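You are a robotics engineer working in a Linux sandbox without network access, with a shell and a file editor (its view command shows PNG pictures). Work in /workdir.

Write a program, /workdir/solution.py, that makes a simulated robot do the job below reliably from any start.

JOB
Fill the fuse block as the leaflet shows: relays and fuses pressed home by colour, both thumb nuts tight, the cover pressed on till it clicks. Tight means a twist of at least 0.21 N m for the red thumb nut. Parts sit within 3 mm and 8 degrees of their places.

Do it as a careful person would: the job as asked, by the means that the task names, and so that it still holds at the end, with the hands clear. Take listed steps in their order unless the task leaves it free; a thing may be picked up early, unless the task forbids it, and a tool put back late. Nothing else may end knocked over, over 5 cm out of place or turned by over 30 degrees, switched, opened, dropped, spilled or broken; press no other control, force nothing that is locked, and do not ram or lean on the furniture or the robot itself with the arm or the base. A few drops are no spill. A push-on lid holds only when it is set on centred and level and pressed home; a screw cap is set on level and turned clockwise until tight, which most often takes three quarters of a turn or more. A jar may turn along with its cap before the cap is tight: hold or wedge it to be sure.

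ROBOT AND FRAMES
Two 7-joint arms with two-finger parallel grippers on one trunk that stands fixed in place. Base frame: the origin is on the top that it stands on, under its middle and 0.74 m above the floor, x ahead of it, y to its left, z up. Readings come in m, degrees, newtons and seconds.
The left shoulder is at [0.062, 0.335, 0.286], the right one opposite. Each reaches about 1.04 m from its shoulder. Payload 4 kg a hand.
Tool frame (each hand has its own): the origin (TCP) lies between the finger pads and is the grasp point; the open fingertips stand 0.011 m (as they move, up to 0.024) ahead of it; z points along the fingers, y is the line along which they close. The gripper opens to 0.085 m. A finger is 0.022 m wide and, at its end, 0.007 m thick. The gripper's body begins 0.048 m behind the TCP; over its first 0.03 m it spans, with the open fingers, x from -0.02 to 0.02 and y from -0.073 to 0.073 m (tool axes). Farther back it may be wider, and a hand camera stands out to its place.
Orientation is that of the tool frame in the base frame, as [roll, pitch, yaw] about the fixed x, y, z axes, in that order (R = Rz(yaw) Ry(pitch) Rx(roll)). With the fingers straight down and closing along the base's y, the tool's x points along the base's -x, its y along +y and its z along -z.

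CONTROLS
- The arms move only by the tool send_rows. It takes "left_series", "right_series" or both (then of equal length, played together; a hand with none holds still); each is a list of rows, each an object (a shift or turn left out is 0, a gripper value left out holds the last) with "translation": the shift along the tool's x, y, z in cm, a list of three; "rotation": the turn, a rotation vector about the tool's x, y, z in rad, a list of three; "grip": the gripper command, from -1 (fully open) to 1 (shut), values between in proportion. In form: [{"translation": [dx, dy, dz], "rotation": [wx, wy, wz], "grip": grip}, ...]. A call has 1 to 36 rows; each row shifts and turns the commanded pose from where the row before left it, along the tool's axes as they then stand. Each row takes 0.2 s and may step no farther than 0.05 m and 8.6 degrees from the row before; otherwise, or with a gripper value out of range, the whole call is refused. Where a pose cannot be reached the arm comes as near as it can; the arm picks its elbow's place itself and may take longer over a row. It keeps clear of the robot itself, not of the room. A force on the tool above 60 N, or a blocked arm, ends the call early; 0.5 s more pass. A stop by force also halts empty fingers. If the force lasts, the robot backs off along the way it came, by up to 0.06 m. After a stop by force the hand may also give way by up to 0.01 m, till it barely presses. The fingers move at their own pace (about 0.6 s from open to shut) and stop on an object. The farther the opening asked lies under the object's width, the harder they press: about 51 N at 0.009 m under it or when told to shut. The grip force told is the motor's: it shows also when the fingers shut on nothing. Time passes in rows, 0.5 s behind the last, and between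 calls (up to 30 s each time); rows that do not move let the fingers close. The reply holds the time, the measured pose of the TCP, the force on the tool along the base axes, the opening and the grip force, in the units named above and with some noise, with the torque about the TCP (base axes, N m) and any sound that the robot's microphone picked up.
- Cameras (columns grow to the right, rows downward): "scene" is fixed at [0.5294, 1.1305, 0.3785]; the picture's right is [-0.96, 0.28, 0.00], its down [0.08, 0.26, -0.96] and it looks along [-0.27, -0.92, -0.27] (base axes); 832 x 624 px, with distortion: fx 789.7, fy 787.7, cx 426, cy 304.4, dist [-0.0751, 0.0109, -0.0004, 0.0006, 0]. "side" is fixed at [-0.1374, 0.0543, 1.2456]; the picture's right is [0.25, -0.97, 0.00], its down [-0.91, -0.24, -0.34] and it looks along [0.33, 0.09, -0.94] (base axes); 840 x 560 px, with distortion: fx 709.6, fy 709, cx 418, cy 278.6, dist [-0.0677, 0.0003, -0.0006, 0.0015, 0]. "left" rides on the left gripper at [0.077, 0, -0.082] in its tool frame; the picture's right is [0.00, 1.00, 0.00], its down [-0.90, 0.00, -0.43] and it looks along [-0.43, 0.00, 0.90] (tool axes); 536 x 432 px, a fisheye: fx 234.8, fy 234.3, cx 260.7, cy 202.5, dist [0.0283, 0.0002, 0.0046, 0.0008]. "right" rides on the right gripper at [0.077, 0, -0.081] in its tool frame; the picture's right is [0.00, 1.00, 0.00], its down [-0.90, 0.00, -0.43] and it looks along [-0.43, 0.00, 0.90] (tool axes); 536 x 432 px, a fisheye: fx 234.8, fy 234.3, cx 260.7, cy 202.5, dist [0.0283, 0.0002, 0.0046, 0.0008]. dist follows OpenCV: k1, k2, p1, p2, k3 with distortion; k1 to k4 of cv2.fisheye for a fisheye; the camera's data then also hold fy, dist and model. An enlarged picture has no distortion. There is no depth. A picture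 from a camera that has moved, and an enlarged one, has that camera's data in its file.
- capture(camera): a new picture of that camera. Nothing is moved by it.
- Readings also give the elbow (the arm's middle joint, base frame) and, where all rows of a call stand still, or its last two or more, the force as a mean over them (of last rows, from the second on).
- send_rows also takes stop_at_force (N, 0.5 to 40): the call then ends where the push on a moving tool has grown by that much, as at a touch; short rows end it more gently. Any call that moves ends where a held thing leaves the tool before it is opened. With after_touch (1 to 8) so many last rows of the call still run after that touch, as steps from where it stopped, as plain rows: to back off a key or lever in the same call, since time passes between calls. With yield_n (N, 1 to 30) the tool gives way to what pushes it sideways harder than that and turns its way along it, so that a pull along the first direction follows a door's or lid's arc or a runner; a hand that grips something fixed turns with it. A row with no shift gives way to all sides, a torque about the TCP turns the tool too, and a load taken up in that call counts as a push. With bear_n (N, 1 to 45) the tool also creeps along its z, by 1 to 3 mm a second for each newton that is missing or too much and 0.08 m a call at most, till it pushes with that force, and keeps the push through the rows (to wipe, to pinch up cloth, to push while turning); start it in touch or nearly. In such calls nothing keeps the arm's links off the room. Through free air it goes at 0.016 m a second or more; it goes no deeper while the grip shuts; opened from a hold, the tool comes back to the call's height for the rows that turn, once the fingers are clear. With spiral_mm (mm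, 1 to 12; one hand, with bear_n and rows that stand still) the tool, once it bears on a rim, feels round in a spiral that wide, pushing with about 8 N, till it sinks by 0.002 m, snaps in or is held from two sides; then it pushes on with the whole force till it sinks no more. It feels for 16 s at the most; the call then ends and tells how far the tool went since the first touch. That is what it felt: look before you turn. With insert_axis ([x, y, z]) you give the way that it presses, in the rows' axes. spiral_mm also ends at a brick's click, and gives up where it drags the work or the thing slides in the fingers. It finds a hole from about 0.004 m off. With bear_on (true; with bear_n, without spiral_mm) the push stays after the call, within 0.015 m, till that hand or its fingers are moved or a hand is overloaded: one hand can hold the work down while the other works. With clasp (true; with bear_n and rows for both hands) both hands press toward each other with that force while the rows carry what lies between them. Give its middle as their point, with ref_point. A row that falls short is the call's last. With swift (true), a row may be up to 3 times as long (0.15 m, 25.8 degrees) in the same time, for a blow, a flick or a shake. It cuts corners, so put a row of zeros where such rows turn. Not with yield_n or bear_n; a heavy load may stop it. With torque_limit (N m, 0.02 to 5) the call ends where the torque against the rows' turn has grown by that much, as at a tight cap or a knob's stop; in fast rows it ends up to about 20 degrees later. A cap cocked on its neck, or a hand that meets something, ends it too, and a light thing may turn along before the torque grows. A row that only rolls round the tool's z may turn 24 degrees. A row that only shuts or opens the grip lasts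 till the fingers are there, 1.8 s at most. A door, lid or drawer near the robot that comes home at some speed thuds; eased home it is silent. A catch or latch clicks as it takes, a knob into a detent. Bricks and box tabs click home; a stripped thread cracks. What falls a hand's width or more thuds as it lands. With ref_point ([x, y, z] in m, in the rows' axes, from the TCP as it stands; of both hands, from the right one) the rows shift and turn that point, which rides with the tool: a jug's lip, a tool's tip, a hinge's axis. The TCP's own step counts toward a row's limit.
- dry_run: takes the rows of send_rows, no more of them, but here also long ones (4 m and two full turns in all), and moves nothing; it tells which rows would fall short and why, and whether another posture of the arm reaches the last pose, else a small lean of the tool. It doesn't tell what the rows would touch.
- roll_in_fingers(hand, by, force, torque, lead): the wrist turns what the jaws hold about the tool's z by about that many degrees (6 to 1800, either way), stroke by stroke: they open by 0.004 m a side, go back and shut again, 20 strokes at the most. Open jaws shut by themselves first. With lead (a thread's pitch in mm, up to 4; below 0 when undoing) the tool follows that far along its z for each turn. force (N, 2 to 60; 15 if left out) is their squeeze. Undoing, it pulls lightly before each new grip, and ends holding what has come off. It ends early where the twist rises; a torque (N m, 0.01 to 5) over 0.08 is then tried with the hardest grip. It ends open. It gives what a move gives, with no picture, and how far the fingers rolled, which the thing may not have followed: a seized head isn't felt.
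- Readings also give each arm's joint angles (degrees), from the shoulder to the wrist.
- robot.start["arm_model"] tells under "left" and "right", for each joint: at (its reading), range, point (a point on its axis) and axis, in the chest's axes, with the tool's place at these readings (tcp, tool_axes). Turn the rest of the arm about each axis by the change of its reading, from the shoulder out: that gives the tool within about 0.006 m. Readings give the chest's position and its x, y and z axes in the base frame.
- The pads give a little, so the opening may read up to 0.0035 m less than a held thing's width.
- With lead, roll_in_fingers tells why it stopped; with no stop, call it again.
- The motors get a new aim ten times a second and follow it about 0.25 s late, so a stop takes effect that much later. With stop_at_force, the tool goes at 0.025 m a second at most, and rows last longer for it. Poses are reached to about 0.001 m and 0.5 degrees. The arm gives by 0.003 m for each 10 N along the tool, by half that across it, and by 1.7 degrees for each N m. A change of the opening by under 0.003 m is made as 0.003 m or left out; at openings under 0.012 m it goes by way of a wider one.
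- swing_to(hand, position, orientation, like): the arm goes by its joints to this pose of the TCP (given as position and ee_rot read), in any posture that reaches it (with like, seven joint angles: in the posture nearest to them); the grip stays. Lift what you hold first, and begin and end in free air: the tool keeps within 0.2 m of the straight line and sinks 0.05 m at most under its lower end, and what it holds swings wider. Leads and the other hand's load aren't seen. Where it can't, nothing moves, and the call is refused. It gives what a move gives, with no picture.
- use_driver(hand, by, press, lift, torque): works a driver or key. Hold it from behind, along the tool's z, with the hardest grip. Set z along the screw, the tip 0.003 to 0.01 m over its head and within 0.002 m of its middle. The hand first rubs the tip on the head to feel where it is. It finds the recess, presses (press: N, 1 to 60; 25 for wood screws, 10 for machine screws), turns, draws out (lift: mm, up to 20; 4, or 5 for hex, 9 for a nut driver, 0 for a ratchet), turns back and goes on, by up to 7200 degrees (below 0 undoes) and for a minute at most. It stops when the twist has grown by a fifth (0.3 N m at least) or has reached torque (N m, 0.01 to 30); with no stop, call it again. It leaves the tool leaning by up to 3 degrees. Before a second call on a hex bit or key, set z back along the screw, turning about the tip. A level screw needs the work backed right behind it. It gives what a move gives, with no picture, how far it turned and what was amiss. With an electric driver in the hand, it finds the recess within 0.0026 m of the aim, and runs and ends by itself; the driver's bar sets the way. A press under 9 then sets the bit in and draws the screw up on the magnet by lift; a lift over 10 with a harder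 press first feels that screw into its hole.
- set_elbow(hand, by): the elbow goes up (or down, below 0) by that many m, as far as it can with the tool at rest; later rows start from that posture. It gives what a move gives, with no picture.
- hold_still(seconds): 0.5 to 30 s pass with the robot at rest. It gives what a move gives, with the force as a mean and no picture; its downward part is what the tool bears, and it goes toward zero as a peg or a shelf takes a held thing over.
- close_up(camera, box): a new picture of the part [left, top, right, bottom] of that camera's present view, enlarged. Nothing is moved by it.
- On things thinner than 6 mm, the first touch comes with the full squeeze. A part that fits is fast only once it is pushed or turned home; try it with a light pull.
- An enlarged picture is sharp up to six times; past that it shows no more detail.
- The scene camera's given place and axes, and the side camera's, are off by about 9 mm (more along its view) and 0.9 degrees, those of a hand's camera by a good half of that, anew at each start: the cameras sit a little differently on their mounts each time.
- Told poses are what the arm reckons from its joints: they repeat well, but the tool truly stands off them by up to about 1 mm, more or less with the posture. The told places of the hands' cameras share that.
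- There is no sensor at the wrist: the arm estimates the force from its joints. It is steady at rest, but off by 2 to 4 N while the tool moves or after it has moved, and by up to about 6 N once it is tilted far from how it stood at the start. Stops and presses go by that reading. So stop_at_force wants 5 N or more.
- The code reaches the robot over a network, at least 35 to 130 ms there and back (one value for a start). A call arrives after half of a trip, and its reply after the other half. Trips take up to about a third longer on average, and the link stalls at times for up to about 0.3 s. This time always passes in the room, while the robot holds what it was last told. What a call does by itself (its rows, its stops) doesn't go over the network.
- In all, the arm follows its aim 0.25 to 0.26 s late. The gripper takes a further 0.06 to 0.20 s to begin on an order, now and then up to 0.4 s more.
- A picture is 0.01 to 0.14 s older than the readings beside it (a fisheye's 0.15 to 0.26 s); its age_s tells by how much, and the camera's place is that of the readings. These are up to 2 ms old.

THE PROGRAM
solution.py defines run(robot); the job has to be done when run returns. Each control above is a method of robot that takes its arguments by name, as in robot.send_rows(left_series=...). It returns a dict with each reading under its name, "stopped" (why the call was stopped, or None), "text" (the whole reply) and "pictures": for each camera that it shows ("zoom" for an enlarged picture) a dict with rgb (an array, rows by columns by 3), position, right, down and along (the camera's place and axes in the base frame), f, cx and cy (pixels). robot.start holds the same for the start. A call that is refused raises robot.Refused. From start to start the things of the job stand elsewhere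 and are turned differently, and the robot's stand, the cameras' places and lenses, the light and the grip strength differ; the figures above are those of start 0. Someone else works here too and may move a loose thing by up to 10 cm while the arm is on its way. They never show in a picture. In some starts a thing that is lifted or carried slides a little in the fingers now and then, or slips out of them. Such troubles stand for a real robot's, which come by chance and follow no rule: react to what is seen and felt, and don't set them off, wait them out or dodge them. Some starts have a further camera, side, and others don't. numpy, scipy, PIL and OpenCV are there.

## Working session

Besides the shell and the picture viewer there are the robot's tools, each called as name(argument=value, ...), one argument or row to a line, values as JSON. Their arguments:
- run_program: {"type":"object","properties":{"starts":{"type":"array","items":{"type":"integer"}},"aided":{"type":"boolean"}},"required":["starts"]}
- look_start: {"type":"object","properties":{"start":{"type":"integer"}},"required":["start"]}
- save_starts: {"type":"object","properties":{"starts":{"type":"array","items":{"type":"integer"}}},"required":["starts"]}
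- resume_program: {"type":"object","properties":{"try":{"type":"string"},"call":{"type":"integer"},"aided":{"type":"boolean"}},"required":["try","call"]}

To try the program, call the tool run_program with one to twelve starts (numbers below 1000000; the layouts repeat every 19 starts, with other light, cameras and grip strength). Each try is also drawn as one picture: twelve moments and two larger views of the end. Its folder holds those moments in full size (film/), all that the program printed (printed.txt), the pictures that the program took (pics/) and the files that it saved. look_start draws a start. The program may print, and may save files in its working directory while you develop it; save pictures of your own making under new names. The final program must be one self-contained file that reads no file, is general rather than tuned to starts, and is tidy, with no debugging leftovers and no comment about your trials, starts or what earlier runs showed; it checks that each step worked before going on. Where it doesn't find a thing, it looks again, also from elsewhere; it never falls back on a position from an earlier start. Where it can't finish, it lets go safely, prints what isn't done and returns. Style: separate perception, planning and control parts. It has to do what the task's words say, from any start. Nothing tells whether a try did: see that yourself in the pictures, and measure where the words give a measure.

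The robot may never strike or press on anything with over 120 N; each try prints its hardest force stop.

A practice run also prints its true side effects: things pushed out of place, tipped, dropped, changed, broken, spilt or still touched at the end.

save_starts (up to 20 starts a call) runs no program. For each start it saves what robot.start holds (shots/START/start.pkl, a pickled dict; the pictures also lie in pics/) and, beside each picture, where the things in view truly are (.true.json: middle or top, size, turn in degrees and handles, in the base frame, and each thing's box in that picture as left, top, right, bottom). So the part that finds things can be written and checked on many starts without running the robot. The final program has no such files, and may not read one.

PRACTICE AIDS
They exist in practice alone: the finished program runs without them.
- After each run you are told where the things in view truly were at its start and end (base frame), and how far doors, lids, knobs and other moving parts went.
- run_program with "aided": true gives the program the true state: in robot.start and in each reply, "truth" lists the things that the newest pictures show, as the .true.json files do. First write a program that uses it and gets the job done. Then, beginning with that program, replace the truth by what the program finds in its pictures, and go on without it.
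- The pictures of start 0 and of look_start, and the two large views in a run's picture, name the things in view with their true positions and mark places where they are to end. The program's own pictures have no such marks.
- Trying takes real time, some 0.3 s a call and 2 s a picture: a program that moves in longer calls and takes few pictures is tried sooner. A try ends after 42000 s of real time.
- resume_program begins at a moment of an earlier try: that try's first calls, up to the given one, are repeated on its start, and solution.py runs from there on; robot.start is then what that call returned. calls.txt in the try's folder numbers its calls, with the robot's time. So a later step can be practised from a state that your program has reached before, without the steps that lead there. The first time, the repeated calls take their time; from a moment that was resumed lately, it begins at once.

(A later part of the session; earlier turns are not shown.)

```bash
cd /workdir && cat src/22_hand.py src/39_scene.py src/44_grips.py
```

```text
def tip_reach(opening):
    """How far the fingertips stand ahead of the tool's origin."""
    return np.sqrt(0.0571 ** 2 - (opening / 2 - 0.0049) ** 2) - 0.0325


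def hand_shape(opening):
    return hand_shape_in_steps(round(opening / (0.5 * MM)))


@functools.cache
def hand_shape_in_steps(half_millimetres):
    """The gripper, its camera and the wrist in the tool's frame."""
    gap = half_millimetres / 4
    tip = tip_reach(2 * gap * MM) / MM
    solids = [box(40, 80, -95, -48), disc(84, -170, -80), disc(92, -300, -170),
              box(42, 46, -118, -76, 79), box(50, 92, -178, -132, 62), box(24, 50, -128, -78, -48)]
    for side in (turn('z', 0), turn('z', 180)):
        sideways = side @ frame(axes=np.array([[0, 0, 1], [1, 0, 0], [0, 1, 0]]))
        knuckle = [(gap, tip - 40), (12, -62), (45, -75), (min(gap + 55, 73), tip - 88), (gap + 28, tip - 40)]
        solids += [box(22, 7, tip - 37.5, tip, y=gap + 3.5, place=side),
                   box(15, 7, tip - 42, tip - 6, y=gap + 10, place=side),
                   Solid(knuckle, -19.5, 19.5, place=sideways)]
    return Shape(solids, 4)
# ======================================================================================
# Perception: what is known to be where
# ======================================================================================

@dataclass
class Scene:
    fixtures: list                                  # the robot's own feet, the leaflet and clutter
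    block: np.ndarray = None
    tray: np.ndarray = None
    loose: list = field(default_factory=list)       # the cover too
    fitted: dict = field(default_factory=dict)      # parts by their seats
    bench: Overhead = None

    def bodies(self, without=None, loose=True):
        large = [(shape, pose) for shape, pose in ((BLOCK, self.block), (TRAY, self.tray)) if pose is not None]
        parts = [*self.fitted.values(), *(self.loose if loose else ())]
        return self.fixtures + large + [part.body for part in parts if part is not without]

    def loose_for(self, seat):
        return [part for part in self.loose if part.kind is seat.kind and part.colour == seat.colour]

    def lacking(self):
        """The kinds and colours of which fewer parts are known than the empty seats need."""
        needed = Counter((seat.kind, seat.colour) for seat in SEATS if seat not in self.fitted)
        return needed - Counter((part.kind, part.colour) for part in self.loose)

    def free_spots(self, radius):
        """Places on the bare bench with room around a thing of that radius, the most central first."""
        bare = self.bench.bench & ~self.bench.footprints(self.bodies(), 0)
        space = cv2.distanceTransform(np.uint8(bare), cv2.DIST_L2, 3) * Overhead.STEP
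        cells = np.argwhere(space[::12, ::12] > radius + 25 * MM) * 12
        spots = self.bench.place(cells)
        return spots[np.argsort(np.linalg.norm(spots - [0.3, 0], axis=1) - np.minimum(space[tuple(cells.T)], radius + 0.05))]
# ======================================================================================
# Planning: grips, and how a part gets from where it lies to its seat
# ======================================================================================

HOVER = 70 * MM
PAD_WIDTH = 22 * MM
RELEASE = 6 * MM                # how much wider than a fitted part the jaws open to leave it
DEPTH_SHARES = (1, 0.7, 0.5)    # of a part's usual hold depth


@dataclass(eq=False)
class Grip:
    """How the jaws take a part: the tool's pose in the part's frame."""
    pose: np.ndarray
    width: float
    cost: float = 0.0
    play: float = 8 * MM

    @property
    def opening(self):
        return self.width + self.play


def grip_round(shape, tips, cost=0.0, play=8 * MM):
    """The grip with the fingertips at a pose in a shape's frame, centred on what is between the pads."""
    x, y, z = carry(invert(tips), shape.skeleton).T
    held = y[(np.abs(x) < PAD_WIDTH / 2) & (z < -0.3 * MM)]
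    if len(held) < 6 or np.ptp(held) > 0.07:
        return None
    return Grip(tips @ shift(y=(held.min() + held.max()) / 2, z=-tip_reach(np.ptp(held))), np.ptp(held), cost, play)


@functools.cache
def fitting_grips(kind):
    """The grips from above with which a part can be put into its seat."""
    yaws = {NUT: range(0, 360, 30), RELAY: range(0, 360, 90)}.get(kind, (0, 180))
    leans = {NUT: (0,), COVER: (0, 12, -12, 24, -24, 36, -36)}.get(kind, (0, 10, -10, 20, -20))
    grips = []
    for yaw, lean, share in itertools.product(yaws, leans, DEPTH_SHARES):
        depth, slope = share * kind.hold_depth, np.radians(abs(lean))
        corner = np.sign(lean) * min(PAD_WIDTH / 2, depth / 2 / max(np.tan(slope), 0.01))
        tips = (downward([0, 0, kind.shape.high[2] - depth], yaw) @ shift(x=-corner)
                @ turn('y', lean) @ shift(x=np.sign(lean) * PAD_WIDTH / 2))
        grips.append(grip_round(kind.shape, tips, abs(lean) / 3 + 16 * (1 - share) ** 2))
    return grips


def lifting_grips(part):
    """The grips with which a part can be lifted from the way it lies."""
    shape, grips = part.kind.shape, []
    corners = carry(part.pose, shape.corners)
    low, high = corners[:, 2].min(), corners[:, 2].max()
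    if part.kind is not NUT:
        closings = [(axis, 6.0 * (number == 2)) for number, axis in enumerate(part.pose[:3, :3].T) if abs(axis[2]) < 0.6]
    elif abs(part.pose[2, 2]) > 0.95:
        closings = [(turn('z', heading)[:3, 0], 0.0) for heading in range(0, 180, 30)]
    else:
        closings = [(unit(np.cross(UP, part.pose[:3, 2])), 0.0)]
    levels = [(0.8 * MM if high - low < 12 * MM else 0.2 * (high - low), 0), (0.62 * (high - low), 1 + 8 * (high - low < 12 * MM))]
    for (closing, dear), (level, shallow), side, offset, lean in itertools.product(
            closings, levels, (1, -1), (0, 6, -6, 11.6, -11.6), (0, 15, -15, 30, -30, 45, -45)):
        across = side * unit(closing * [1, 1, abs(closing[2]) > 0.09])
        down = unit(across[2] * across - UP)
        tips = frame(part.middle, np.c_[np.cross(across, down), across, down])
        depth = (corners - part.middle) @ down
        pivot = np.sign(lean) * PAD_WIDTH / 2
        tips = (tips @ shift(x=offset * MM - pivot * min(1, (high - low) / PAD_WIDTH / np.tan(np.radians(abs(lean) + 1))),
                             z=depth.max() - level) @ turn('y', lean) @ shift(x=pivot))
        cost = dear + shallow + abs(offset) / 8 + abs(lean) / 6
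        grips += [grip_round(shape, invert(part.pose) @ tips, cost + extra, play * MM) for play, extra in ((8, 0), (4, 5))]
    return [grip for grip in grips if grip]


def leaves_room(giving, taking):
    """Whether the other hand can take a part with its grip while one hand holds it."""
    return taking.pose[:3, 2] @ giving.pose[:3, 2] < 0.4 and all(
        room([(hand_shape(first), giving.pose)], [(hand_shape(second), taking.pose)], MM) > 0.7 * MM
        for first, second in ((giving.width, taking.width), (giving.width, taking.opening), (giving.opening, taking.width)))


def upward(pose):
    """The steepest way up for a tool that does not lead along the line on which its jaws close."""
    return unit(UP - pose[2, 1] * pose[:3, 1])


def above(pose, height):
    return frame(height * upward(pose)) @ pose


def backed(pose, distance):
    return pose @ shift(z=-distance)


def cheapest(options, rest_of_cost, limit=np.inf):
    """An option of nearly the least total cost, and that cost; the rest is only worked out where it matters.

    options: pairs of a first cost and an option.
    """
    best = None
    for cost, option in sorted(options, key=lambda pair: pair[0]):
        if cost >= limit - 1.5 * (best is not None):
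            break
        total = cost + rest_of_cost(option)
        if total < limit:
            best, limit = option, total
    return best, limit if best is not None else np.inf


@dataclass
class Pick:
    """An arm takes up a part, in order to 'fit' it, 'pass' it to the other hand or 'move' it."""
    arm: 'Arm'
    part: Part
    grip: Grip
    purpose: str

    @property
    def pose(self):
        return self.part.pose @ self.grip.pose

    @property
    def way_out(self):
        """The direction in which the hand comes back; a part in a slot has to come straight up."""
        return upward(self.pose) if self.purpose == 'fit' else -self.pose[:3, 2]

    def drawn_back(self, distance):
        return frame(distance * self.way_out) @ self.pose


class Planner:
    """Chooses arms and grips. Costs are in the units of a posture's strain."""
    DETOURS = {'fit': 0.0, 'pass': 9.0, 'move': 30.0}

    def __init__(self, arms, scene):
        self.arms, self.scene = arms, scene
        self.tried = []     # tool poses that have had their turn

    def posture_cost(self, arm, pose, start):
        """The cost of the postures for a short straight way to a pose."""
        first = stance(arm, start)
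        last = first and stance(arm, pose)
        if not last or np.abs(first.joints - last.joints).max() > 40:
            return np.inf
        gaps = [gap_between(pose, other) for other in self.tried if np.abs(other - pose)[:3, 3].max() < 8 * MM]
        return max(first.strain, last.strain) + first.travel / 90 + 5 * sum(angle < 8 for _, angle in gaps)

    @staticmethod
    def crowding(grip, drawn_back, bodies, held=()):
        """The cost of the tight places on the open hand's way to a grip."""
        way = [(hand_shape(grip.opening), drawn_back(gap * MM)) for gap in (0, 3, 15, 32, 50, 70)]
        shut = [(hand_shape(grip.width), drawn_back(0))]
        if lowest(shut + way) < 0.4 * MM or room(shut + way[:1], bodies, MM) < 0.4 * MM or room(way[:1], held, MM) < 0.3 * MM:
            return np.inf
        least = room(way[1:], bodies, 3 * MM)
        return 2 * (3 - least / MM) if least > 0.4 * MM else np.inf

    def seating(self, arm, seat, grip):
        """The pose in the block's frame in which an arm with that grip seats a part, and its cost."""
        def tool(pose):
            return self.scene.block @ pose @ grip.pose

        def first_cost(pose):
            cost = self.posture_cost(arm, tool(pose), above(tool(pose), HOVER))
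            return cost + abs(stance(arm, tool(pose)).joints[6]) / 40 if seat.kind is NUT and cost < np.inf else cost

        poses = [seat.pose @ turn('z', twin) for twin in seat.kind.twins]
        bodies = self.scene.bodies(loose=False) if seat.kind is COVER else self.scene.bodies()
        return cheapest([(first_cost(pose), pose) for pose in poses], lambda pose: self.crowding(
            Grip(grip.pose, grip.width, play=RELEASE), functools.partial(above, tool(pose)), bodies))

    def fitting_ways(self, seat):
        """For each arm, the grips with which it can fill a seat, and how much more than the best each costs."""
        grips = fitting_grips(seat.kind)
        if seat.kind is NUT:
            costs = {arm: self.seating(arm, seat, grips[0])[1] for arm in self.arms}
            ways = {arm: [(grip.cost + costs[arm], grip) for grip in grips] for arm in self.arms}
        else:
            ways = {arm: [(grip.cost + self.seating(arm, seat, grip)[1], grip) for grip in grips] for arm in self.arms}
        least = min(cost for arm in ways for cost, _ in ways[arm])
        return {arm: sorted(((cost - least, grip) for cost, grip in ways[arm] if cost < np.inf), key=lambda way: way[0])
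                for arm in ways}

    def pick_for(self, seat):
        """The best way to take up one of the loose parts that belong in a seat."""
        parts, ways = self.scene.loose_for(seat), self.fitting_ways(seat)
        best, cost = self.useful_pick(parts, ways)
        if cost > self.DETOURS['move']:
            picks = [Pick(arm, part, grip, 'move') for part in parts for grip in lifting_grips(part) for arm in self.arms]
            move, _ = cheapest([(self.DETOURS['move'] + pick.grip.cost, pick) for pick in picks], self.pick_cost, cost)
            best = move or best
        if best is None:
            raise Setback(f'no grip is free on the {seat.colour} {seat.kind.name}')
        self.tried.append(best.pose)
        return best

    def adjusted(self, pick, pose):
        """A pick fitted anew to its part, as near as can be to a tool pose; None if it is no longer free."""
        grips = fitting_grips(pick.part.kind) if pick.purpose == 'fit' else lifting_grips(pick.part)
        picks = [replace(pick, grip=grip) for grip in grips if grip.play == pick.grip.play]
        nearest = min(picks, key=lambda other: np.dot(gap_between(other.pose, pose), (1 / MM, 1)), default=None)
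        return nearest if nearest and self.pick_cost(nearest) < np.inf else None

    def pick_cost(self, pick):
        cost = self.posture_cost(pick.arm, pick.pose, pick.drawn_back(HOVER))
        if cost == np.inf:
            return cost
        cost += 40 * max(0.0, 0.7 - pick.part.quality)
        return cost + self.crowding(pick.grip, pick.drawn_back, self.scene.bodies(without=pick.part), [pick.part.body])

    def useful_pick(self, parts, ways):
        """The best pick after which the part can be fitted, straight away or by the other hand."""
        options = [(cost, Pick(arm, part, grip, 'fit')) for part in parts if part.pose[2, 2] > 0.8
                   for arm in self.arms for cost, grip in ways[arm]]
        best, limit = cheapest(options, self.pick_cost)
        options = [(self.DETOURS['pass'] + grip.cost + ways[arm.partner][0][0], Pick(arm, part, grip, 'pass'))
                   for part in parts if limit > self.DETOURS['pass'] and part.pose[2, 2] <= 0.8
                   for grip in lifting_grips(part) for arm in self.arms if ways[arm.partner] and grip.cost < 8]
        passing, cost = cheapest(options, lambda pick: self.passing_cost(pick, ways[pick.arm.partner]), limit)
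        return (passing, cost) if passing else (best, limit)

    def passing_cost(self, pick, ways):
        shallow = fitting_grips(pick.part.kind)[1::len(DEPTH_SHARES)]
        if not any(leaves_room(pick.grip, grip) for grip in shallow if grip.pose[2, 2] < -0.999):
            return np.inf
        cost = self.pick_cost(pick)
        taking = (dear for dear, grip in ways if cost < np.inf and leaves_room(pick.grip, grip))
        return cost + next(taking, np.inf) - ways[0][0]

    def meeting(self, giver, giving, ways):
        """The pose in which a hand best holds a part out, and the other hand's grip on it."""
        options = []
        for cost, grip in itertools.islice((way for way in ways if leaves_room(giving, way[1])), 4):
            inward = unit(grip.pose[:3, 2] - giving.pose[:3, 2]) * giver.outward
            total = giving.pose[:3, 2] + grip.pose[:3, 2]
            down = unit(total) if np.linalg.norm(total) > 0.3 else unit(np.cross(inward, giving.pose[:3, 1]))
            axes = np.array([np.cross(inward, -down), inward, -down])
            for x, z, roll in itertools.product((0.34, 0.42), (0.13, 0.19), range(0, 360, 30) if np.linalg.norm(total) < 0.3 else (0, 25, -25)):
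                part = shift(x, 0, z) @ turn('y', roll) @ frame(axes=axes)
                options.append((cost + 30 * (z - 0.13) + (abs(roll) == 25), (part, grip)))
        best, _ = cheapest(options, lambda option: self.meeting_cost(giver, giving, *option))
        if best is None:
            raise Setback('the hands find no way to meet')
        return best

    def taking(self, giver, ways, planned):
        """The grip near a planned tool pose with which the other hand takes over what a hand holds out, or None."""
        giving, part = giver.load_grip, giver.load_in_place.pose
        turns = [(cost, gap_between(part @ grip.pose, planned)[1], grip) for cost, grip in ways]
        options = [(cost + angle / 5, grip) for cost, angle, grip in turns if angle < 25]
        return cheapest(options, lambda grip: 0.0 if leaves_room(giving, grip) else np.inf)[0]

    def meeting_cost(self, giver, giving, part, taking):
        hands = [(giver, giving), (giver.partner, taking)]
        cost = sum(self.posture_cost(arm, part @ grip.pose, backed(part @ grip.pose, HOVER)) for arm, grip in hands)
        bodies = [(hand_shape(grip.opening), backed(part @ grip.pose, gap)) for _, grip in hands for gap in (0, HOVER)]
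        return cost if cost < np.inf and min(lowest(bodies), room(bodies, self.scene.bodies())) > 25 * MM else np.inf

    def showing(self, arm):
        """Tool poses at which an arm shows the part in its hand to the other one, and that one looks at it."""
        tips = arm.load_grip.pose @ shift(z=tip_reach(arm.load_width))
        looks = [(0.0, Grip(backed(tips @ turn('x', side) @ turn('z', roll), 0.06), 0.02))
                 for side in (90, -90) for roll in (0, 180)]
        part, look = self.meeting(arm, arm.load_grip, looks)
        return part @ arm.load_grip.pose, part @ look.pose

    def resting_place(self, arm, seat):
        """Where an arm can lay its part on the bare bench, if possible so that it can go on to its seat."""
        load, grip, shape = arm.load, arm.load_grip, arm.load.kind.shape
        options, bodies = [], self.scene.bodies()
        spots = self.scene.free_spots(min(shape.radius, 0.07))[:40]
        for rest, twin, heading in itertools.product(load.kind.rests, load.kind.twins, range(0, 360, 30)):
            pose = turn('z', heading) @ rest @ turn('z', twin) @ frame(-shape.middle)
            lean = 1 + (pose @ grip.pose)[2, 2]
            if lean < 0.4:
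                low = lowest([(shape, pose), (hand_shape(grip.width), pose @ grip.pose)])
                options += [(number / 4 + 10 * np.linalg.norm(spot - arm.pose[:2, 3]) + 10 * lean,
                             Part(load.kind, load.colour, shift(*spot, 0.7 * MM - low) @ pose, 1.0))
                            for number, spot in enumerate(spots)]
        places = (Pick(arm, part, grip, 'move') for _, part in sorted(options, key=lambda pair: pair[0]))
        places = (place for place in places if self.pick_cost(place) < 8 and room([place.part.body], bodies) > 10 * MM)
        places, ways = list(itertools.islice(places, 8)), self.fitting_ways(seat)
        if not places:
            raise Setback(f'there is no place to set the {load} down')
        return next((place for place in places if self.useful_pick([place.part], ways)[1] < 24), places[0])
```

```bash
cd /workdir && cat src/74_fitting.py src/60_control.py
```

```text
# ======================================================================================
# Control: putting parts into their seats
# ======================================================================================

NUT_TORQUE = 0.3    # N m; tight is 0.21
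NUT_PITCH = 1.25    # mm
HOME = 3 * MM       # how far over its seat a part may seem to be when it is home
PUSHES = (12, 20, 27, 33, 39, 45, 51)   # N
FEELING_OFFSETS = [(0, 0), (1.7, 0), (-1.7, 0), (0, 1.7), (0, -1.7)]    # mm


class Fitter:
    """Sets the part in a hand into its seat, makes it fast and checks that it is."""

    def __init__(self, scene, planner, mover, handler):
        self.scene, self.planner, self.mover, self.handler = scene, planner, mover, handler

    def fit(self, arm, seat):
        misses = 0
        for _ in range(6):
            pose = self.hover(arm, seat)
            with arm.reaching_in(upward(arm.aim)):
                goal = self.line_up(arm, seat, pose)
                clicks = arm.link.clicks
                if goal is not None and (self.feel_in if seat.kind is BLADE else self.lower_in)(arm, goal):
                    part = replace(arm.load, pose=goal)
                    fast = self.make_fast(arm, clicks)
                    arm.grip(arm.load_width + RELEASE)
                    arm.load = None
                    break
            misses += goal is not None
            if misses == 3:
                self.planner.tried.append(tool_for(arm, goal, 0))
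                raise Setback(f'the {arm.load} does not go in')
            if seat.kind is not COVER:
                self.handler.inspect(arm)
        else:
            raise Setback(f'the {arm.load} does not stay put in the fingers')
        self.confirm(arm, seat, part, fast)

    def hover(self, arm, seat):
        """Carry the part over its seat; returns the pose on the block that it is to end in."""
        pose, _ = self.planner.seating(arm, seat, arm.load_grip)
        if pose is None:
            raise Setback(f'the {arm.side} arm cannot seat the {arm.load} as it is held')
        self.mover.go(stance(arm, tool_for(arm, arm.block @ pose, HOVER)))
        check_hold(arm)
        return pose

    @staticmethod
    def line_up(arm, seat, pose):
        """See the part and its seat in one view. Returns the pose to end in; None if the part has slid."""
        goal = arm.block @ pose
        arm.slide(tool_for(arm, goal, seat.kind.engage + 12 * MM), 0.02, rest=2)
        view, unmoved = measure_load(arm, [arm], 0.11)
        block = local_block(view, arm.block, goal[:3, 3])
        note('line_up', seat.label, arm.side, 'lean %.0f' % np.degrees(np.arccos(min(1, -arm.pose[2, 2]))), 'block', None if block is None else ((block - arm.block)[:3, 3] / MM).round(1))
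        return first_of(block, arm.block) @ pose if unmoved else None

    @staticmethod
    def lower_in(arm, goal):
        """Lower a part into its seat, if need be feeling round for it. Tells whether it went in."""
        engage = arm.load.kind.engage
        arm.slide(tool_for(arm, goal, engage + 3 * MM), 4 * MM, rest=1, stop_at_force=TOUCH)
        for options in ({}, {'spiral_mm': 4}):
            arm.bear(10, 1.8, **options)
            check_hold(arm)
            note('lowered', ((arm.load_in_place.pose - goal)[:3, 3] / MM).round(1))
            if (arm.load_in_place.pose - goal)[2, 3] < engage - 2.5 * MM:
                return True
        return False

    @staticmethod
    def feel_in(arm, goal):
        """Try a short-pinned fuse at and around its seat: the contacts yield to a push, the socket's top does not."""
        engage, clicks = arm.load.kind.engage, arm.link.clicks
        for offset in FEELING_OFFSETS:
            place = goal @ shift(*np.array(offset) * MM)
            arm.slide(tool_for(arm, place, engage + 3 * MM), 4 * MM, rest=1, stop_at_force=TOUCH)
            arm.follow([tool_for(arm, place, engage + 0.5 * MM)] * 2)
            sunk = arm.press((4, 12, 20))
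            check_hold(arm)
            note('felt', offset, 'sunk %.1f' % (sunk / MM), ((arm.load_in_place.pose - goal)[:3, 3] / MM).round(1))
            if sunk > 0.9 * MM or arm.link.clicks > clicks:
                return True
            arm.follow([shift(z=4 * MM) @ arm.aim])
        return False

    @staticmethod
    def make_fast(arm, clicks):
        """Tighten a nut, or press a push fit home unless it has clicked by now. Tells whether it is fast."""
        if arm.load.kind is MAIN:
            return True
        if arm.load.kind is NUT:
            return any(arm.roll(1800, NUT_TORQUE, NUT_PITCH) for _ in range(6))
        if arm.link.clicks == clicks:
            arm.press(PUSHES)
        return arm.link.clicks > clicks

    def confirm(self, arm, seat, part, fast):
        """Look whether a part that has been let go is home; a push fit that is not gets pressed on its top."""
        seen = self.look_at(arm, part)
        if seen is not None and seat.kind not in (MAIN, NUT) and (not fast or (seen - part.pose)[2, 3] > HOME):
            self.press_top(arm, replace(part, pose=seen))
            seen, fast = self.look_at(arm, part), True
        if seen is None:
            raise Setback(f'the {part} is not in its seat')
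        if not fast or (seen - part.pose)[2, 3] > HOME:
            self.scene.loose.append(replace(part, pose=seen))
            raise Setback(f'the {part} is not home')
        self.scene.fitted[seat] = part

    def look_at(self, arm, part):
        """The pose in which a part stands in its seat, or None if it is not there."""
        shape, bodies, views = part.kind.shape, self.scene.bodies(), [close_look(arm, part, 0.08)]
        poses = [fit_pose(shape, shift(z=lift) @ part.pose, views, (0.5, 0.5, 2, 3, 3, 1), bodies)
                 for lift in np.arange(0, part.kind.engage, 2.5 * MM)]
        pose, quality = best_of(shape, poses, views, bodies)
        note('look_at', part, 'off', ((pose - part.pose)[:3, 3] / MM).round(1), 'ang %.1f q %.2f' % (gap_between(pose, part.pose)[1], quality))
        return pose if quality > 0.5 else None

    @staticmethod
    def press_top(arm, part):
        """Press on a part's top with the tips of the shut fingers."""
        top = carry(part.pose, [0, 0, part.kind.shape.high[2]])
        lower_end = np.clip(-arm.aim[2, 0] / 0.1, -1, 1) * (PAD_WIDTH / 2 - 2 * MM)
        touching = frame(top, arm.aim[:3, :3]) @ shift(x=-lower_end, z=-tip_reach(0))
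        arm.grip(0)
        with arm.reaching_in(upward(touching)):
            arm.slide(above(touching, 15 * MM), 0.02)
            arm.slide(above(touching, 2 * MM), 4 * MM, rest=1, stop_at_force=TOUCH)
            arm.follow([touching] * 2)
            arm.press((5, *PUSHES))
        arm.grip(part.kind.size[1] + 2 * RELEASE)
        arm.settle()


def tool_for(arm, goal, height):
    """The tool's pose with the part in the hand at some height over a goal."""
    return shift(z=height) @ goal @ invert(arm.load.pose)
# ======================================================================================
# Control: one arm with its gripper and camera
# ======================================================================================

class Link:
    """The robot and its newest readings."""

    def __init__(self, robot):
        self.robot = robot
        self.reading = robot.start
        self.clicks = 0     # how many snaps and clicks have been heard
        self.busy = None    # the arm that moved last

    def act(self, control, **arguments):
        try:
            self.reading = getattr(self.robot, control)(**arguments)
        except self.robot.Refused as refusal:
            raise Refusal(f'{control} was refused: {refusal}') from None
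        self.clicks += bool(re.search(r'heard:.*(snap|click)', self.reading['text']))
        return self.reading


class Arm:
    """One arm. It keeps track of the pose that it was last told, from which rows count."""
    WIDE_OPEN = 0.085

    def __init__(self, link, side):
        start = link.robot.start
        chest = frame(start['chest position'], np.array(start['chest axes']).T)
        self.link, self.side, self.partner = link, side, None
        self.outward = 1 if side == 'left' else -1
        self.chain = Chain(start['arm_model'][side], chest)
        self.aim = self.pose
        self.mount, self.gains = NOMINAL_MOUNT, np.ones(3)
        self.block = None       # the block's pose as this arm reckons it
        self.load = None        # the part in the fingers, with its pose in the tool's frame
        self.load_width = 0.0

    def read(self, name):
        return self.link.reading[f'{self.side}_{name}']

    @property
    def pose(self):
        axes = Rotation.from_euler('xyz', self.read('ee_rot'), degrees=True).as_matrix()
        return frame(self.read('position'), axes)

    @property
    def joints(self):
        return np.array(self.read('joint angles'))

    @property
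    def opening(self):
        return self.read('opening')

    @property
    def holding(self):
        return self.load is not None and self.opening > 2 * MM

    @property
    def load_grip(self):
        return Grip(invert(self.load.pose), self.load_width)

    @property
    def load_in_place(self):
        return replace(self.load, pose=self.pose @ self.load.pose)

    def bodies(self, pose):
        """The hand and what it holds, with the tool at a pose."""
        held = [(self.load.kind.shape, pose @ self.load.pose)] if self.load else []
        return [(hand_shape(self.opening), pose), *held]

    def rows_for(self, poses):
        moves = [invert(a) @ b for a, b in zip([self.aim] + poses, poses)]
        return [{'translation': (move[:3, 3] * 100).tolist(),
                 'rotation': rotation_of(move).tolist()} for move in moves]

    def send(self, poses, opening=None, **options):
        """Aim the tool at the poses in turn; returns why it was stopped, or None."""
        rows = self.rows_for(poses)
        if opening is not None:
            rows[0]['grip'] = float(np.clip(1 - 2 * opening / self.WIDE_OPEN, -1, 1))
        self.link.busy = self
        stopped = self.link.act('send_rows', **{f'{self.side}_series': rows}, **options)['stopped']
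        self.aim = self.pose if stopped else poses[-1]
        return stopped

    def follow(self, poses, **options):
        """Move the tool through the poses, as far as it gets; returns why it was stopped, or None."""
        for first in range(0, len(poses), 36):
            if stopped := self.send(poses[first:first + 36], **options):
                return stopped
            distance, angle = gap_between(self.aim, self.pose)
            if distance > 4 * MM or angle > 2:
                self.relax()
        return None

    def relax(self):
        """Aim at where the tool is, which ends any push."""
        self.swing(Stance(self, self.pose, self.joints, 0))

    def slide(self, goal, stride=0.04, rest=0, **options):
        """Go straight to a pose that has to be reached."""
        stopped = self.follow(straight(self.aim, goal, stride) + [goal] * rest, **options)
        if stopped or self.aim is not goal and gap_between(self.aim, goal)[0] > MM:
            raise Setback(f'the {self.side} hand did not get through: {stopped or "it fell short"}')

    def withdraw(self, direction, distance):
        """Draw the hand back, slowly at first, and come to rest."""
        clear, back = (frame(length * direction) @ self.aim for length in (15 * MM, max(distance, 20 * MM)))
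        self.follow(straight(self.aim, clear, 6 * MM) + straight(clear, back, 0.02) + [back] * 2)

    @contextlib.contextmanager
    def reaching_in(self, way_out):
        """Whatever happens meanwhile, the hand comes back afterwards in a direction."""
        start = self.aim
        try:
            yield
        finally:
            self.withdraw(way_out, (start - self.aim)[:3, 3] @ way_out)

    def bear(self, force, seconds, **options):
        """Creep straight down until something bears a light force, and leave off again."""
        self.send([self.aim] * round(seconds / 0.2), bear_n=force, insert_axis=(-self.aim[2, :3]).tolist(), **options)
        self.relax()

    def press(self, forces):
        """Push straight down with each force in turn, until something clicks or the tool swerves.

        The arm gives sideways as well as upwards, so it aims against both. Returns how far the
        tool has sunk since the first push.
        """
        start, joints, clicks, heights = self.aim, self.joints, self.link.clicks, []
        for force in forces:
            aim = self.chain.sag(joints, -force * UP) @ shift(z=(self.pose - start)[2, 3]) @ start
            self.send(straight(self.aim, aim, 4 * MM) + [aim] * 2)
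            heights.append(self.pose[2, 3])
            note('   press', force, ((self.pose - start)[:3, 3] / MM).round(1), self.read('force'))
            if self.link.clicks > clicks or np.linalg.norm((self.pose - start)[:2, 3]) > 2.5 * MM:
                break
        self.relax()
        return heights[0] - heights[-1]

    def roll(self, degrees, torque, lead):
        """Turn what is between the jaws, stroke by stroke; tells whether the twist rose to the torque."""
        reply = self.link.act('roll_in_fingers', hand=self.side, by=degrees, force=15, torque=torque, lead=lead)
        self.relax()
        return 'rose to the torque' in reply['text']

    def grip(self, opening):
        self.send([self.aim], opening)

    def settle(self):
        """Stand still until a picture no longer lags behind the readings."""
        self.follow([self.aim] * 2)

    def swing(self, goal):
        self.link.busy = self
        angles = Rotation.from_matrix(goal.pose[:3, :3]).as_euler('xyz', degrees=True)
        stopped = self.link.act('swing_to', hand=self.side, position=goal.pose[:3, 3].tolist(),
                                orientation=angles.tolist(), like=goal.joints.tolist())['stopped']
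        self.aim = self.pose if stopped else goal.pose
        if stopped:
            raise Setback(f'the {self.side} arm was stopped: {stopped}')

    def view_of(self, picture):
        view = View(picture, self.pose, self.mount, self.opening, self.gains)
        view.hands.append((hand_shape(self.partner.opening), self.partner.pose))
        return view

    def wide_view(self):
        return self.view_of(self.link.robot.capture(camera=self.side)['pictures'][self.side])

    def close_view(self, target, width):
        """An enlarged picture, about that wide at the target."""
        whole = self.view_of(self.link.robot.start['pictures'][self.side])
        half = max(whole.focal[0] * np.arctan(width / 2 / np.linalg.norm(target - whole.eye)), 24)
        middle = np.clip(whole.project(target), half, whole.size - 1 - half)
        window = np.r_[middle - half, middle + half].round().astype(int).tolist()
        return self.view_of(self.link.robot.close_up(camera=self.side, box=window)['pictures']['zoom'])
```

```bash
cd /workdir && cat src/70_survey.py src/42_route.py
```

```text
# ======================================================================================
# Control: moving about and looking
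# ======================================================================================

class Mover:
    """Takes the arms to their stances, and the idle one out of the way."""

    def __init__(self, arms, scene):
        self.arms, self.router = arms, Router(scene)

    @staticmethod
    def home(arm):
        return stance(arm, downward([0.3, 0.66 * arm.outward, 0.36], 30 * arm.outward))

    def go(self, goal, alone=True):
        """Swing to a stance; the other arm makes way where it has to, unless it has to stay."""
        if goal is None:
            raise Setback('a pose is out of reach')
        if goal.travel < 0.5 or self.travel(goal, 5 if alone else 40):
            return
        for making_way in ([goal.arm.partner], [goal.arm, goal.arm.partner]) if alone else ():
            for arm in making_way:
                self.park(arm)
            if self.travel(goal, 40):
                return
        raise Setback(f'the {goal.arm.side} arm finds no free way')

    def travel(self, goal, detours):
        """Tells whether the arm got to its goal, by one of the first so many ways."""
        for refusals in range(1 + detours // 15):
            route = next(itertools.islice(self.router.routes(goal, detours), refusals, None), None)
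            if route is None:
                break
            with contextlib.suppress(Refusal):
                for leg in route:
                    goal.arm.swing(leg)
                return True
        return False

    def park(self, arm):
        if self.home(arm).travel > 10:
            self.travel(self.home(arm), 40)

    def look(self, target, distance, width, arms=None, cost=None):
        """A close view of the target by one of the arms whose hands are empty."""
        arms = arms or [arm for arm in self.arms if not arm.load]
        for option in itertools.islice(self.router.viewpoints(arms, target, distance, cost), 4):
            try:
                self.go(option)
            except Setback:
                continue
            option.arm.settle()
            return option.arm.close_view(target, width)
        raise Setback(f'no camera gets a view of {np.round(target, 2)}')


class Surveyor:
    """Keeps the scene up to date by looking."""
    TILE = 0.19
    UNSEEN = (Shape([box(900, 2200, 0, 230, 600)], 50), UPRIGHT)    # all that may stand on the bench

    def __init__(self, arms, scene, mover):
        self.arms, self.scene, self.mover = arms, scene, mover
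        self.feet = list(scene.fixtures)
        self.distances = itertools.cycle((0.35, 0.42, 0.3))

    def begin(self):
        """Find the block, how each camera sits on its hand, and then all else."""
        scene = self.scene
        scene.fixtures, scene.loose = [*self.feet, self.UNSEEN], []
        views = self.overview()
        for block, _ in spot_block(views):
            scene.fixtures, scene.block, scene.tray = list(self.feet), block, None
            scene.tray = spot_tray(views, scene.bodies())[0][0]
            scene.fixtures.append((LEAFLET, spot_leaflet(views, scene.bodies())[0][0]))
            scene.fixtures += spot_clutter(views, scene.bodies())
            if self.calibrate():
                self.find_tray(views)
                self.find_cover(views)
                small_parts_known = lambda: all(kind is COVER for kind, _ in scene.lacking())
                return self.search(between(scene.tray, scene.block, 0.25)[:3, 3], small_parts_known)
        raise Setback('the fuse block is not to be seen')

    def overview(self):
        """Wide views of the whole bench, each time from a little elsewhere."""
        views, ahead = [], next(self.distances)
        for arm in self.arms[::-1]:
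            own = []
            for side in (0.6, 0.36, 0.12):
                self.mover.go(stance(arm, downward([ahead, side * arm.outward, 0.42], 0)))
                arm.settle()
                own.append(arm.wide_view())
            arm.gains = white_balance(own)
            for view in own:
                view.gains = arm.gains
            views += own
        self.scene.bench = Overhead(views, 0.0)
        return views

    def calibrate(self):
        """Learn from the block's slots just where it is and how the cameras sit; tells whether they were there."""
        cameras = list(itertools.takewhile(bool, map(self.sight_slots, self.arms)))
        poses = len(cameras) == len(self.arms) and calibrate(cameras, self.scene.block)
        if poses:
            for arm, (mount, block) in zip(self.arms, poses):
                arm.mount, arm.block = mount, block
            self.scene.block = between(*(arm.block for arm in self.arms), 0.5)
        return bool(poses)

    def sight_slots(self, arm):
        """Four views of the block from different sides, with their slots; None if these are not there."""
        sightings, tools = [], []
        for along in itertools.cycle((-0.06, 0.035)):
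            target = carry(self.scene.block, [along, -0.045, SLOT_LEVEL])
            view = self.mover.look(target, 0.21, 0.25, [arm], unlike(tools))
            slots, pixels = match_slots(view, self.scene.block, 30 * MM, 7)
            tools.append(view.tool)
            if len(slots) >= 12:
                sightings.append((view, slots, pixels))
            if len(sightings) == 4:
                return sightings
            if len(tools) - len(sightings) > 2:
                return None

    def locate(self, shape, pose, width):
        """A large thing's pose from a close look at where it seems to be, and that view; or no pose."""
        view = self.mover.look(carry(pose, shape.middle), 0.3, width)
        pose = fit_pose(shape, pose, [view], (10, 10, 0.3, 0.2, 0.2, 5), reaches=(10, 6, 3, 2, 1))
        return pose if agreement(shape, pose, [view]).quality > 0.55 else None, view

    def find_tray(self, views):
        self.scene.tray, last = None, self.scene.tray
        candidates = spot_tray(views, self.scene.bodies(loose=False))
        for self.scene.tray, _ in candidates:
            pose, view = self.locate(TRAY, self.scene.tray, 0.33)
            if pose is not None:
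                self.scene.tray = pose
                return self.take_in(view)
        self.scene.tray = candidates[0][0]

    def find_cover(self, views):
        self.scene.loose = [part for part in self.scene.loose if part.kind is not COVER]
        for guess, _ in spot_cover(views, self.scene.bodies(loose=False)):
            pose, view = self.locate(COVER.shape, guess, 0.36)
            if pose is not None:
                return self.scene.loose.append(Part(COVER, 'black', pose, 1.0, [view]))

    def check_tray(self):
        """Look whether the tray still stands where it did; if not, find it and its parts anew."""
        last = self.scene.tray
        pose, _ = self.locate(TRAY, last, 0.33)
        if pose is None or gap_between(pose, last)[0] > 4 * MM:
            self.scene.loose = [part for part in self.scene.loose if room([part.body], [(TRAY, last)]) > 2 * MM]
            self.find_tray(self.overview())

    def find(self, seat, near):
        """Tells whether a part for the seat is known, if need be after looking for one."""
        if not self.scene.loose_for(seat):
            self.check_tray()
            if seat.kind is COVER:
                self.find_cover(self.overview())
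            else:
                self.search(near, lambda: self.scene.loose_for(seat))
        return bool(self.scene.loose_for(seat))

    def take_in(self, view, wanted=None, thorough=False):
        """Drop the parts that a close view shows to be gone, and add the new ones in it."""
        scene = self.scene
        scene.loose = [part for part in scene.loose if refit(part, view, scene, part is wanted) is not False]
        scene.loose += PartFinder(view, scene, [*scene.loose, *scene.fitted.values()]).search(thorough)

    def search(self, centre, enough):
        """Look the bench over, outwards from a point and in ever wider rounds, until enough is found."""
        looked = []
        for radius, offset in itertools.product((0.42, 0.8), (0, 0.5)):
            grid = centre[:2] + self.TILE * (np.argwhere(np.ones((9, 9))) - 4 + offset)
            tiles = [tile for tile in np.maximum(grid[grid[:, 0] > -0.07], [0.08, -np.inf])
                     if np.linalg.norm(tile - centre[:2]) < radius and self.scene.bench.near(tile) and tuple(tile) not in looked]
            last = centre[:2]
            while tiles and not enough():
                last = tiles.pop(np.argmin([np.linalg.norm(tile - last) + np.linalg.norm(tile - centre[:2]) for tile in tiles]))
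                looked.append(tuple(last))
                with contextlib.suppress(Setback):
                    self.take_in(self.mover.look(np.r_[last, 0.01], 0.35, 0.26), thorough=offset > 0)


def unlike(tools):
    """A cost for views with the hand turned as it was before."""
    return lambda pose, sight: sum(12 * max(0, 1 - gap_between(pose, tool)[1] / 80) for tool in tools)
# ======================================================================================
# Planning: room to move, routes and places to look from
# ======================================================================================

def room(moving, bodies, enough=0.03):
    """The least distance from some bodies to others, but no more than enough."""
    least = enough
    for pair in itertools.product(moving, bodies):
        (first, first_pose), (second, second_pose) = pair
        apart = np.linalg.norm(carry(first_pose, first.middle) - carry(second_pose, second.middle))
        if apart > first.radius + second.radius + least:
            continue
        for (shape, pose), (other, other_pose) in (pair, pair[::-1]):
            points = carry(invert(other_pose) @ pose, shape.skeleton)
            near = np.all((points > other.bounds[0] - least) & (points < other.bounds[1] + least), 1)
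            if near.any():
                least = min(least, other.distances(points[near]).min())
    return least


def lowest(bodies):
    return min(carry(pose, shape.corners)[:, 2].min() for shape, pose in bodies)


def tipped(heading, lean):
    """The turn that tips fingers which point down towards a heading."""
    return turn('z', heading) @ turn('y', -lean) @ turn('z', -heading)


@dataclass
class Stance:
    """A tool pose with the posture that one arm takes for it."""
    arm: 'Arm'
    pose: np.ndarray
    joints: np.ndarray
    strain: float

    @property
    def travel(self):
        return np.abs(self.joints - self.arm.joints).max()


def stance(arm, pose):
    joints, strain = arm.chain.posture(pose)
    return None if joints is None else Stance(arm, pose, joints, strain)


def arms_apart(first, first_joints, second, second_joints):
    """The least distance between the middle lines of two arms, up to their wrists."""
    a, b = first.chain.spine(first_joints), second.chain.spine(second_joints)
    return np.linalg.norm(a[:, None] - b, axis=2).min()


class Router:
    """Finds ways for one arm between the things, and places from which it sees them."""
    MARGIN = 22 * MM

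    def __init__(self, scene):
        self.scene = scene

    def room_at(self, arm, pose, joints, heed_partner=True):
        bodies, partner = self.scene.bodies(), arm.partner
        least = lowest(arm.bodies(pose))
        if heed_partner:
            bodies = bodies + partner.bodies(partner.pose)
            least = min(least, arms_apart(arm, joints, partner, partner.joints) - 0.1)
        return min(least, room(arm.bodies(pose), bodies))

    def routes(self, goal, detours):
        """The free ones among the first so many ways to a goal, as lists of stances to swing through."""
        arm = goal.arm
        ends = Stance(arm, arm.pose, arm.joints, 0), goal
        rooms = [self.room_at(arm, end.pose, end.joints) for end in ends]

        def is_free(joints):
            pose = arm.chain.forward(joints)[0]
            margins = [least - 0.3 * abs(least) + 0.05 * gap_between(pose, end.pose)[0] for least, end in zip(rooms, ends)]
            return self.room_at(arm, pose, joints) >= min(self.MARGIN, *margins)

        for detour in itertools.islice(self.detours(*ends), detours if rooms[1] > 2 * MM else 0):
            pieces = list(itertools.pairwise([ends[0], *detour, goal]))
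            if all(detour) and all(is_free(joints) for a, b in pieces for joints in steps(a.joints, b.joints, 3)):
                yield [leg for a, b in pieces for leg in self.legs(a, b)]

    @staticmethod
    def detours(start, goal):
        """Lists of stances to go by, from none to far-fetched ones; None stands for one out of reach."""
        arm, chance = goal.arm, np.random.default_rng(0)

        def raised(pose, height):
            return stance(arm, shift(z=max(height - pose[2, 3], 0.03)) @ pose)

        yield []
        for height in (0.22, 0.34):
            yield [raised(between(start.pose, goal.pose, 0.5), height)]
            yield [raised(start.pose, height)]
            yield [raised(goal.pose, height)]
            yield [raised(start.pose, height), raised(goal.pose, height)]
        while True:
            spot = chance.uniform([0.25, -0.1, 0.2], [0.55, 0.6, 0.5]) * [1, arm.outward, 1]
            aside = stance(arm, downward(spot, chance.uniform(-120, 120)))
            yield [aside]
            yield [stance(arm, backed(start.pose, 0.08)), aside, stance(arm, backed(goal.pose, 0.08))]

    @staticmethod
    def legs(start, end):
        """Split a swing until the tool stays near the straight line in each piece."""
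        chain = end.arm.chain
        joints = (start.joints + end.joints) / 2
        middle = Stance(end.arm, chain.forward(joints)[0], joints, 0)
        ends = np.array([start.pose[:3, 3], end.pose[:3, 3]])
        if np.linalg.norm(middle.pose[:3, 3] - ends.mean(0)) < 0.12 and middle.pose[2, 3] > ends[:, 2].min() - 0.03:
            return [end]
        return Router.legs(start, middle) + Router.legs(middle, end)

    def viewpoints(self, arms, target, distance, cost=None):
        """Stances from which a camera sees the target from that far, the handiest first."""
        options = []
        for arm, yaw, lean, slant in itertools.product(arms, range(0, 360, 30), (0, 18, -18, 36), (20, 0)):
            away = target - arm.chain.shoulder
            pose = tipped(np.degrees(np.arctan2(away[1], away[0])), lean) @ downward((0, 0, 0), yaw)
            sight = (pose @ turn('y', -slant))[:3, 2]
            pose[:3, 3] = target - distance * sight - carry(pose, NOMINAL_MOUNT[:3, 3])
            option = stance(arm, pose)
            if option and option.strain < 9:
                total = option.strain + option.travel / 40 + 8 * (1 + sight[2]) + (cost(pose, sight) if cost else 0)
                options.append((total, len(options), option))
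        for _, _, option in sorted(options):
            eye = carry(option.pose, NOMINAL_MOUNT[:3, 3])
            if (lowest(option.arm.bodies(option.pose)) > 0.09
                    and self.room_at(option.arm, option.pose, option.joints, False) >= self.MARGIN
                    and not hidden(target[None] + 0.02 * UP, eye, self.scene.fixtures).any()):
                yield option


def steps(start, end, stride):
    """Evenly spaced postures after start, up to end."""
    return np.linspace(start, end, int(np.abs(end - start).max() // stride) + 2)[1:]
```

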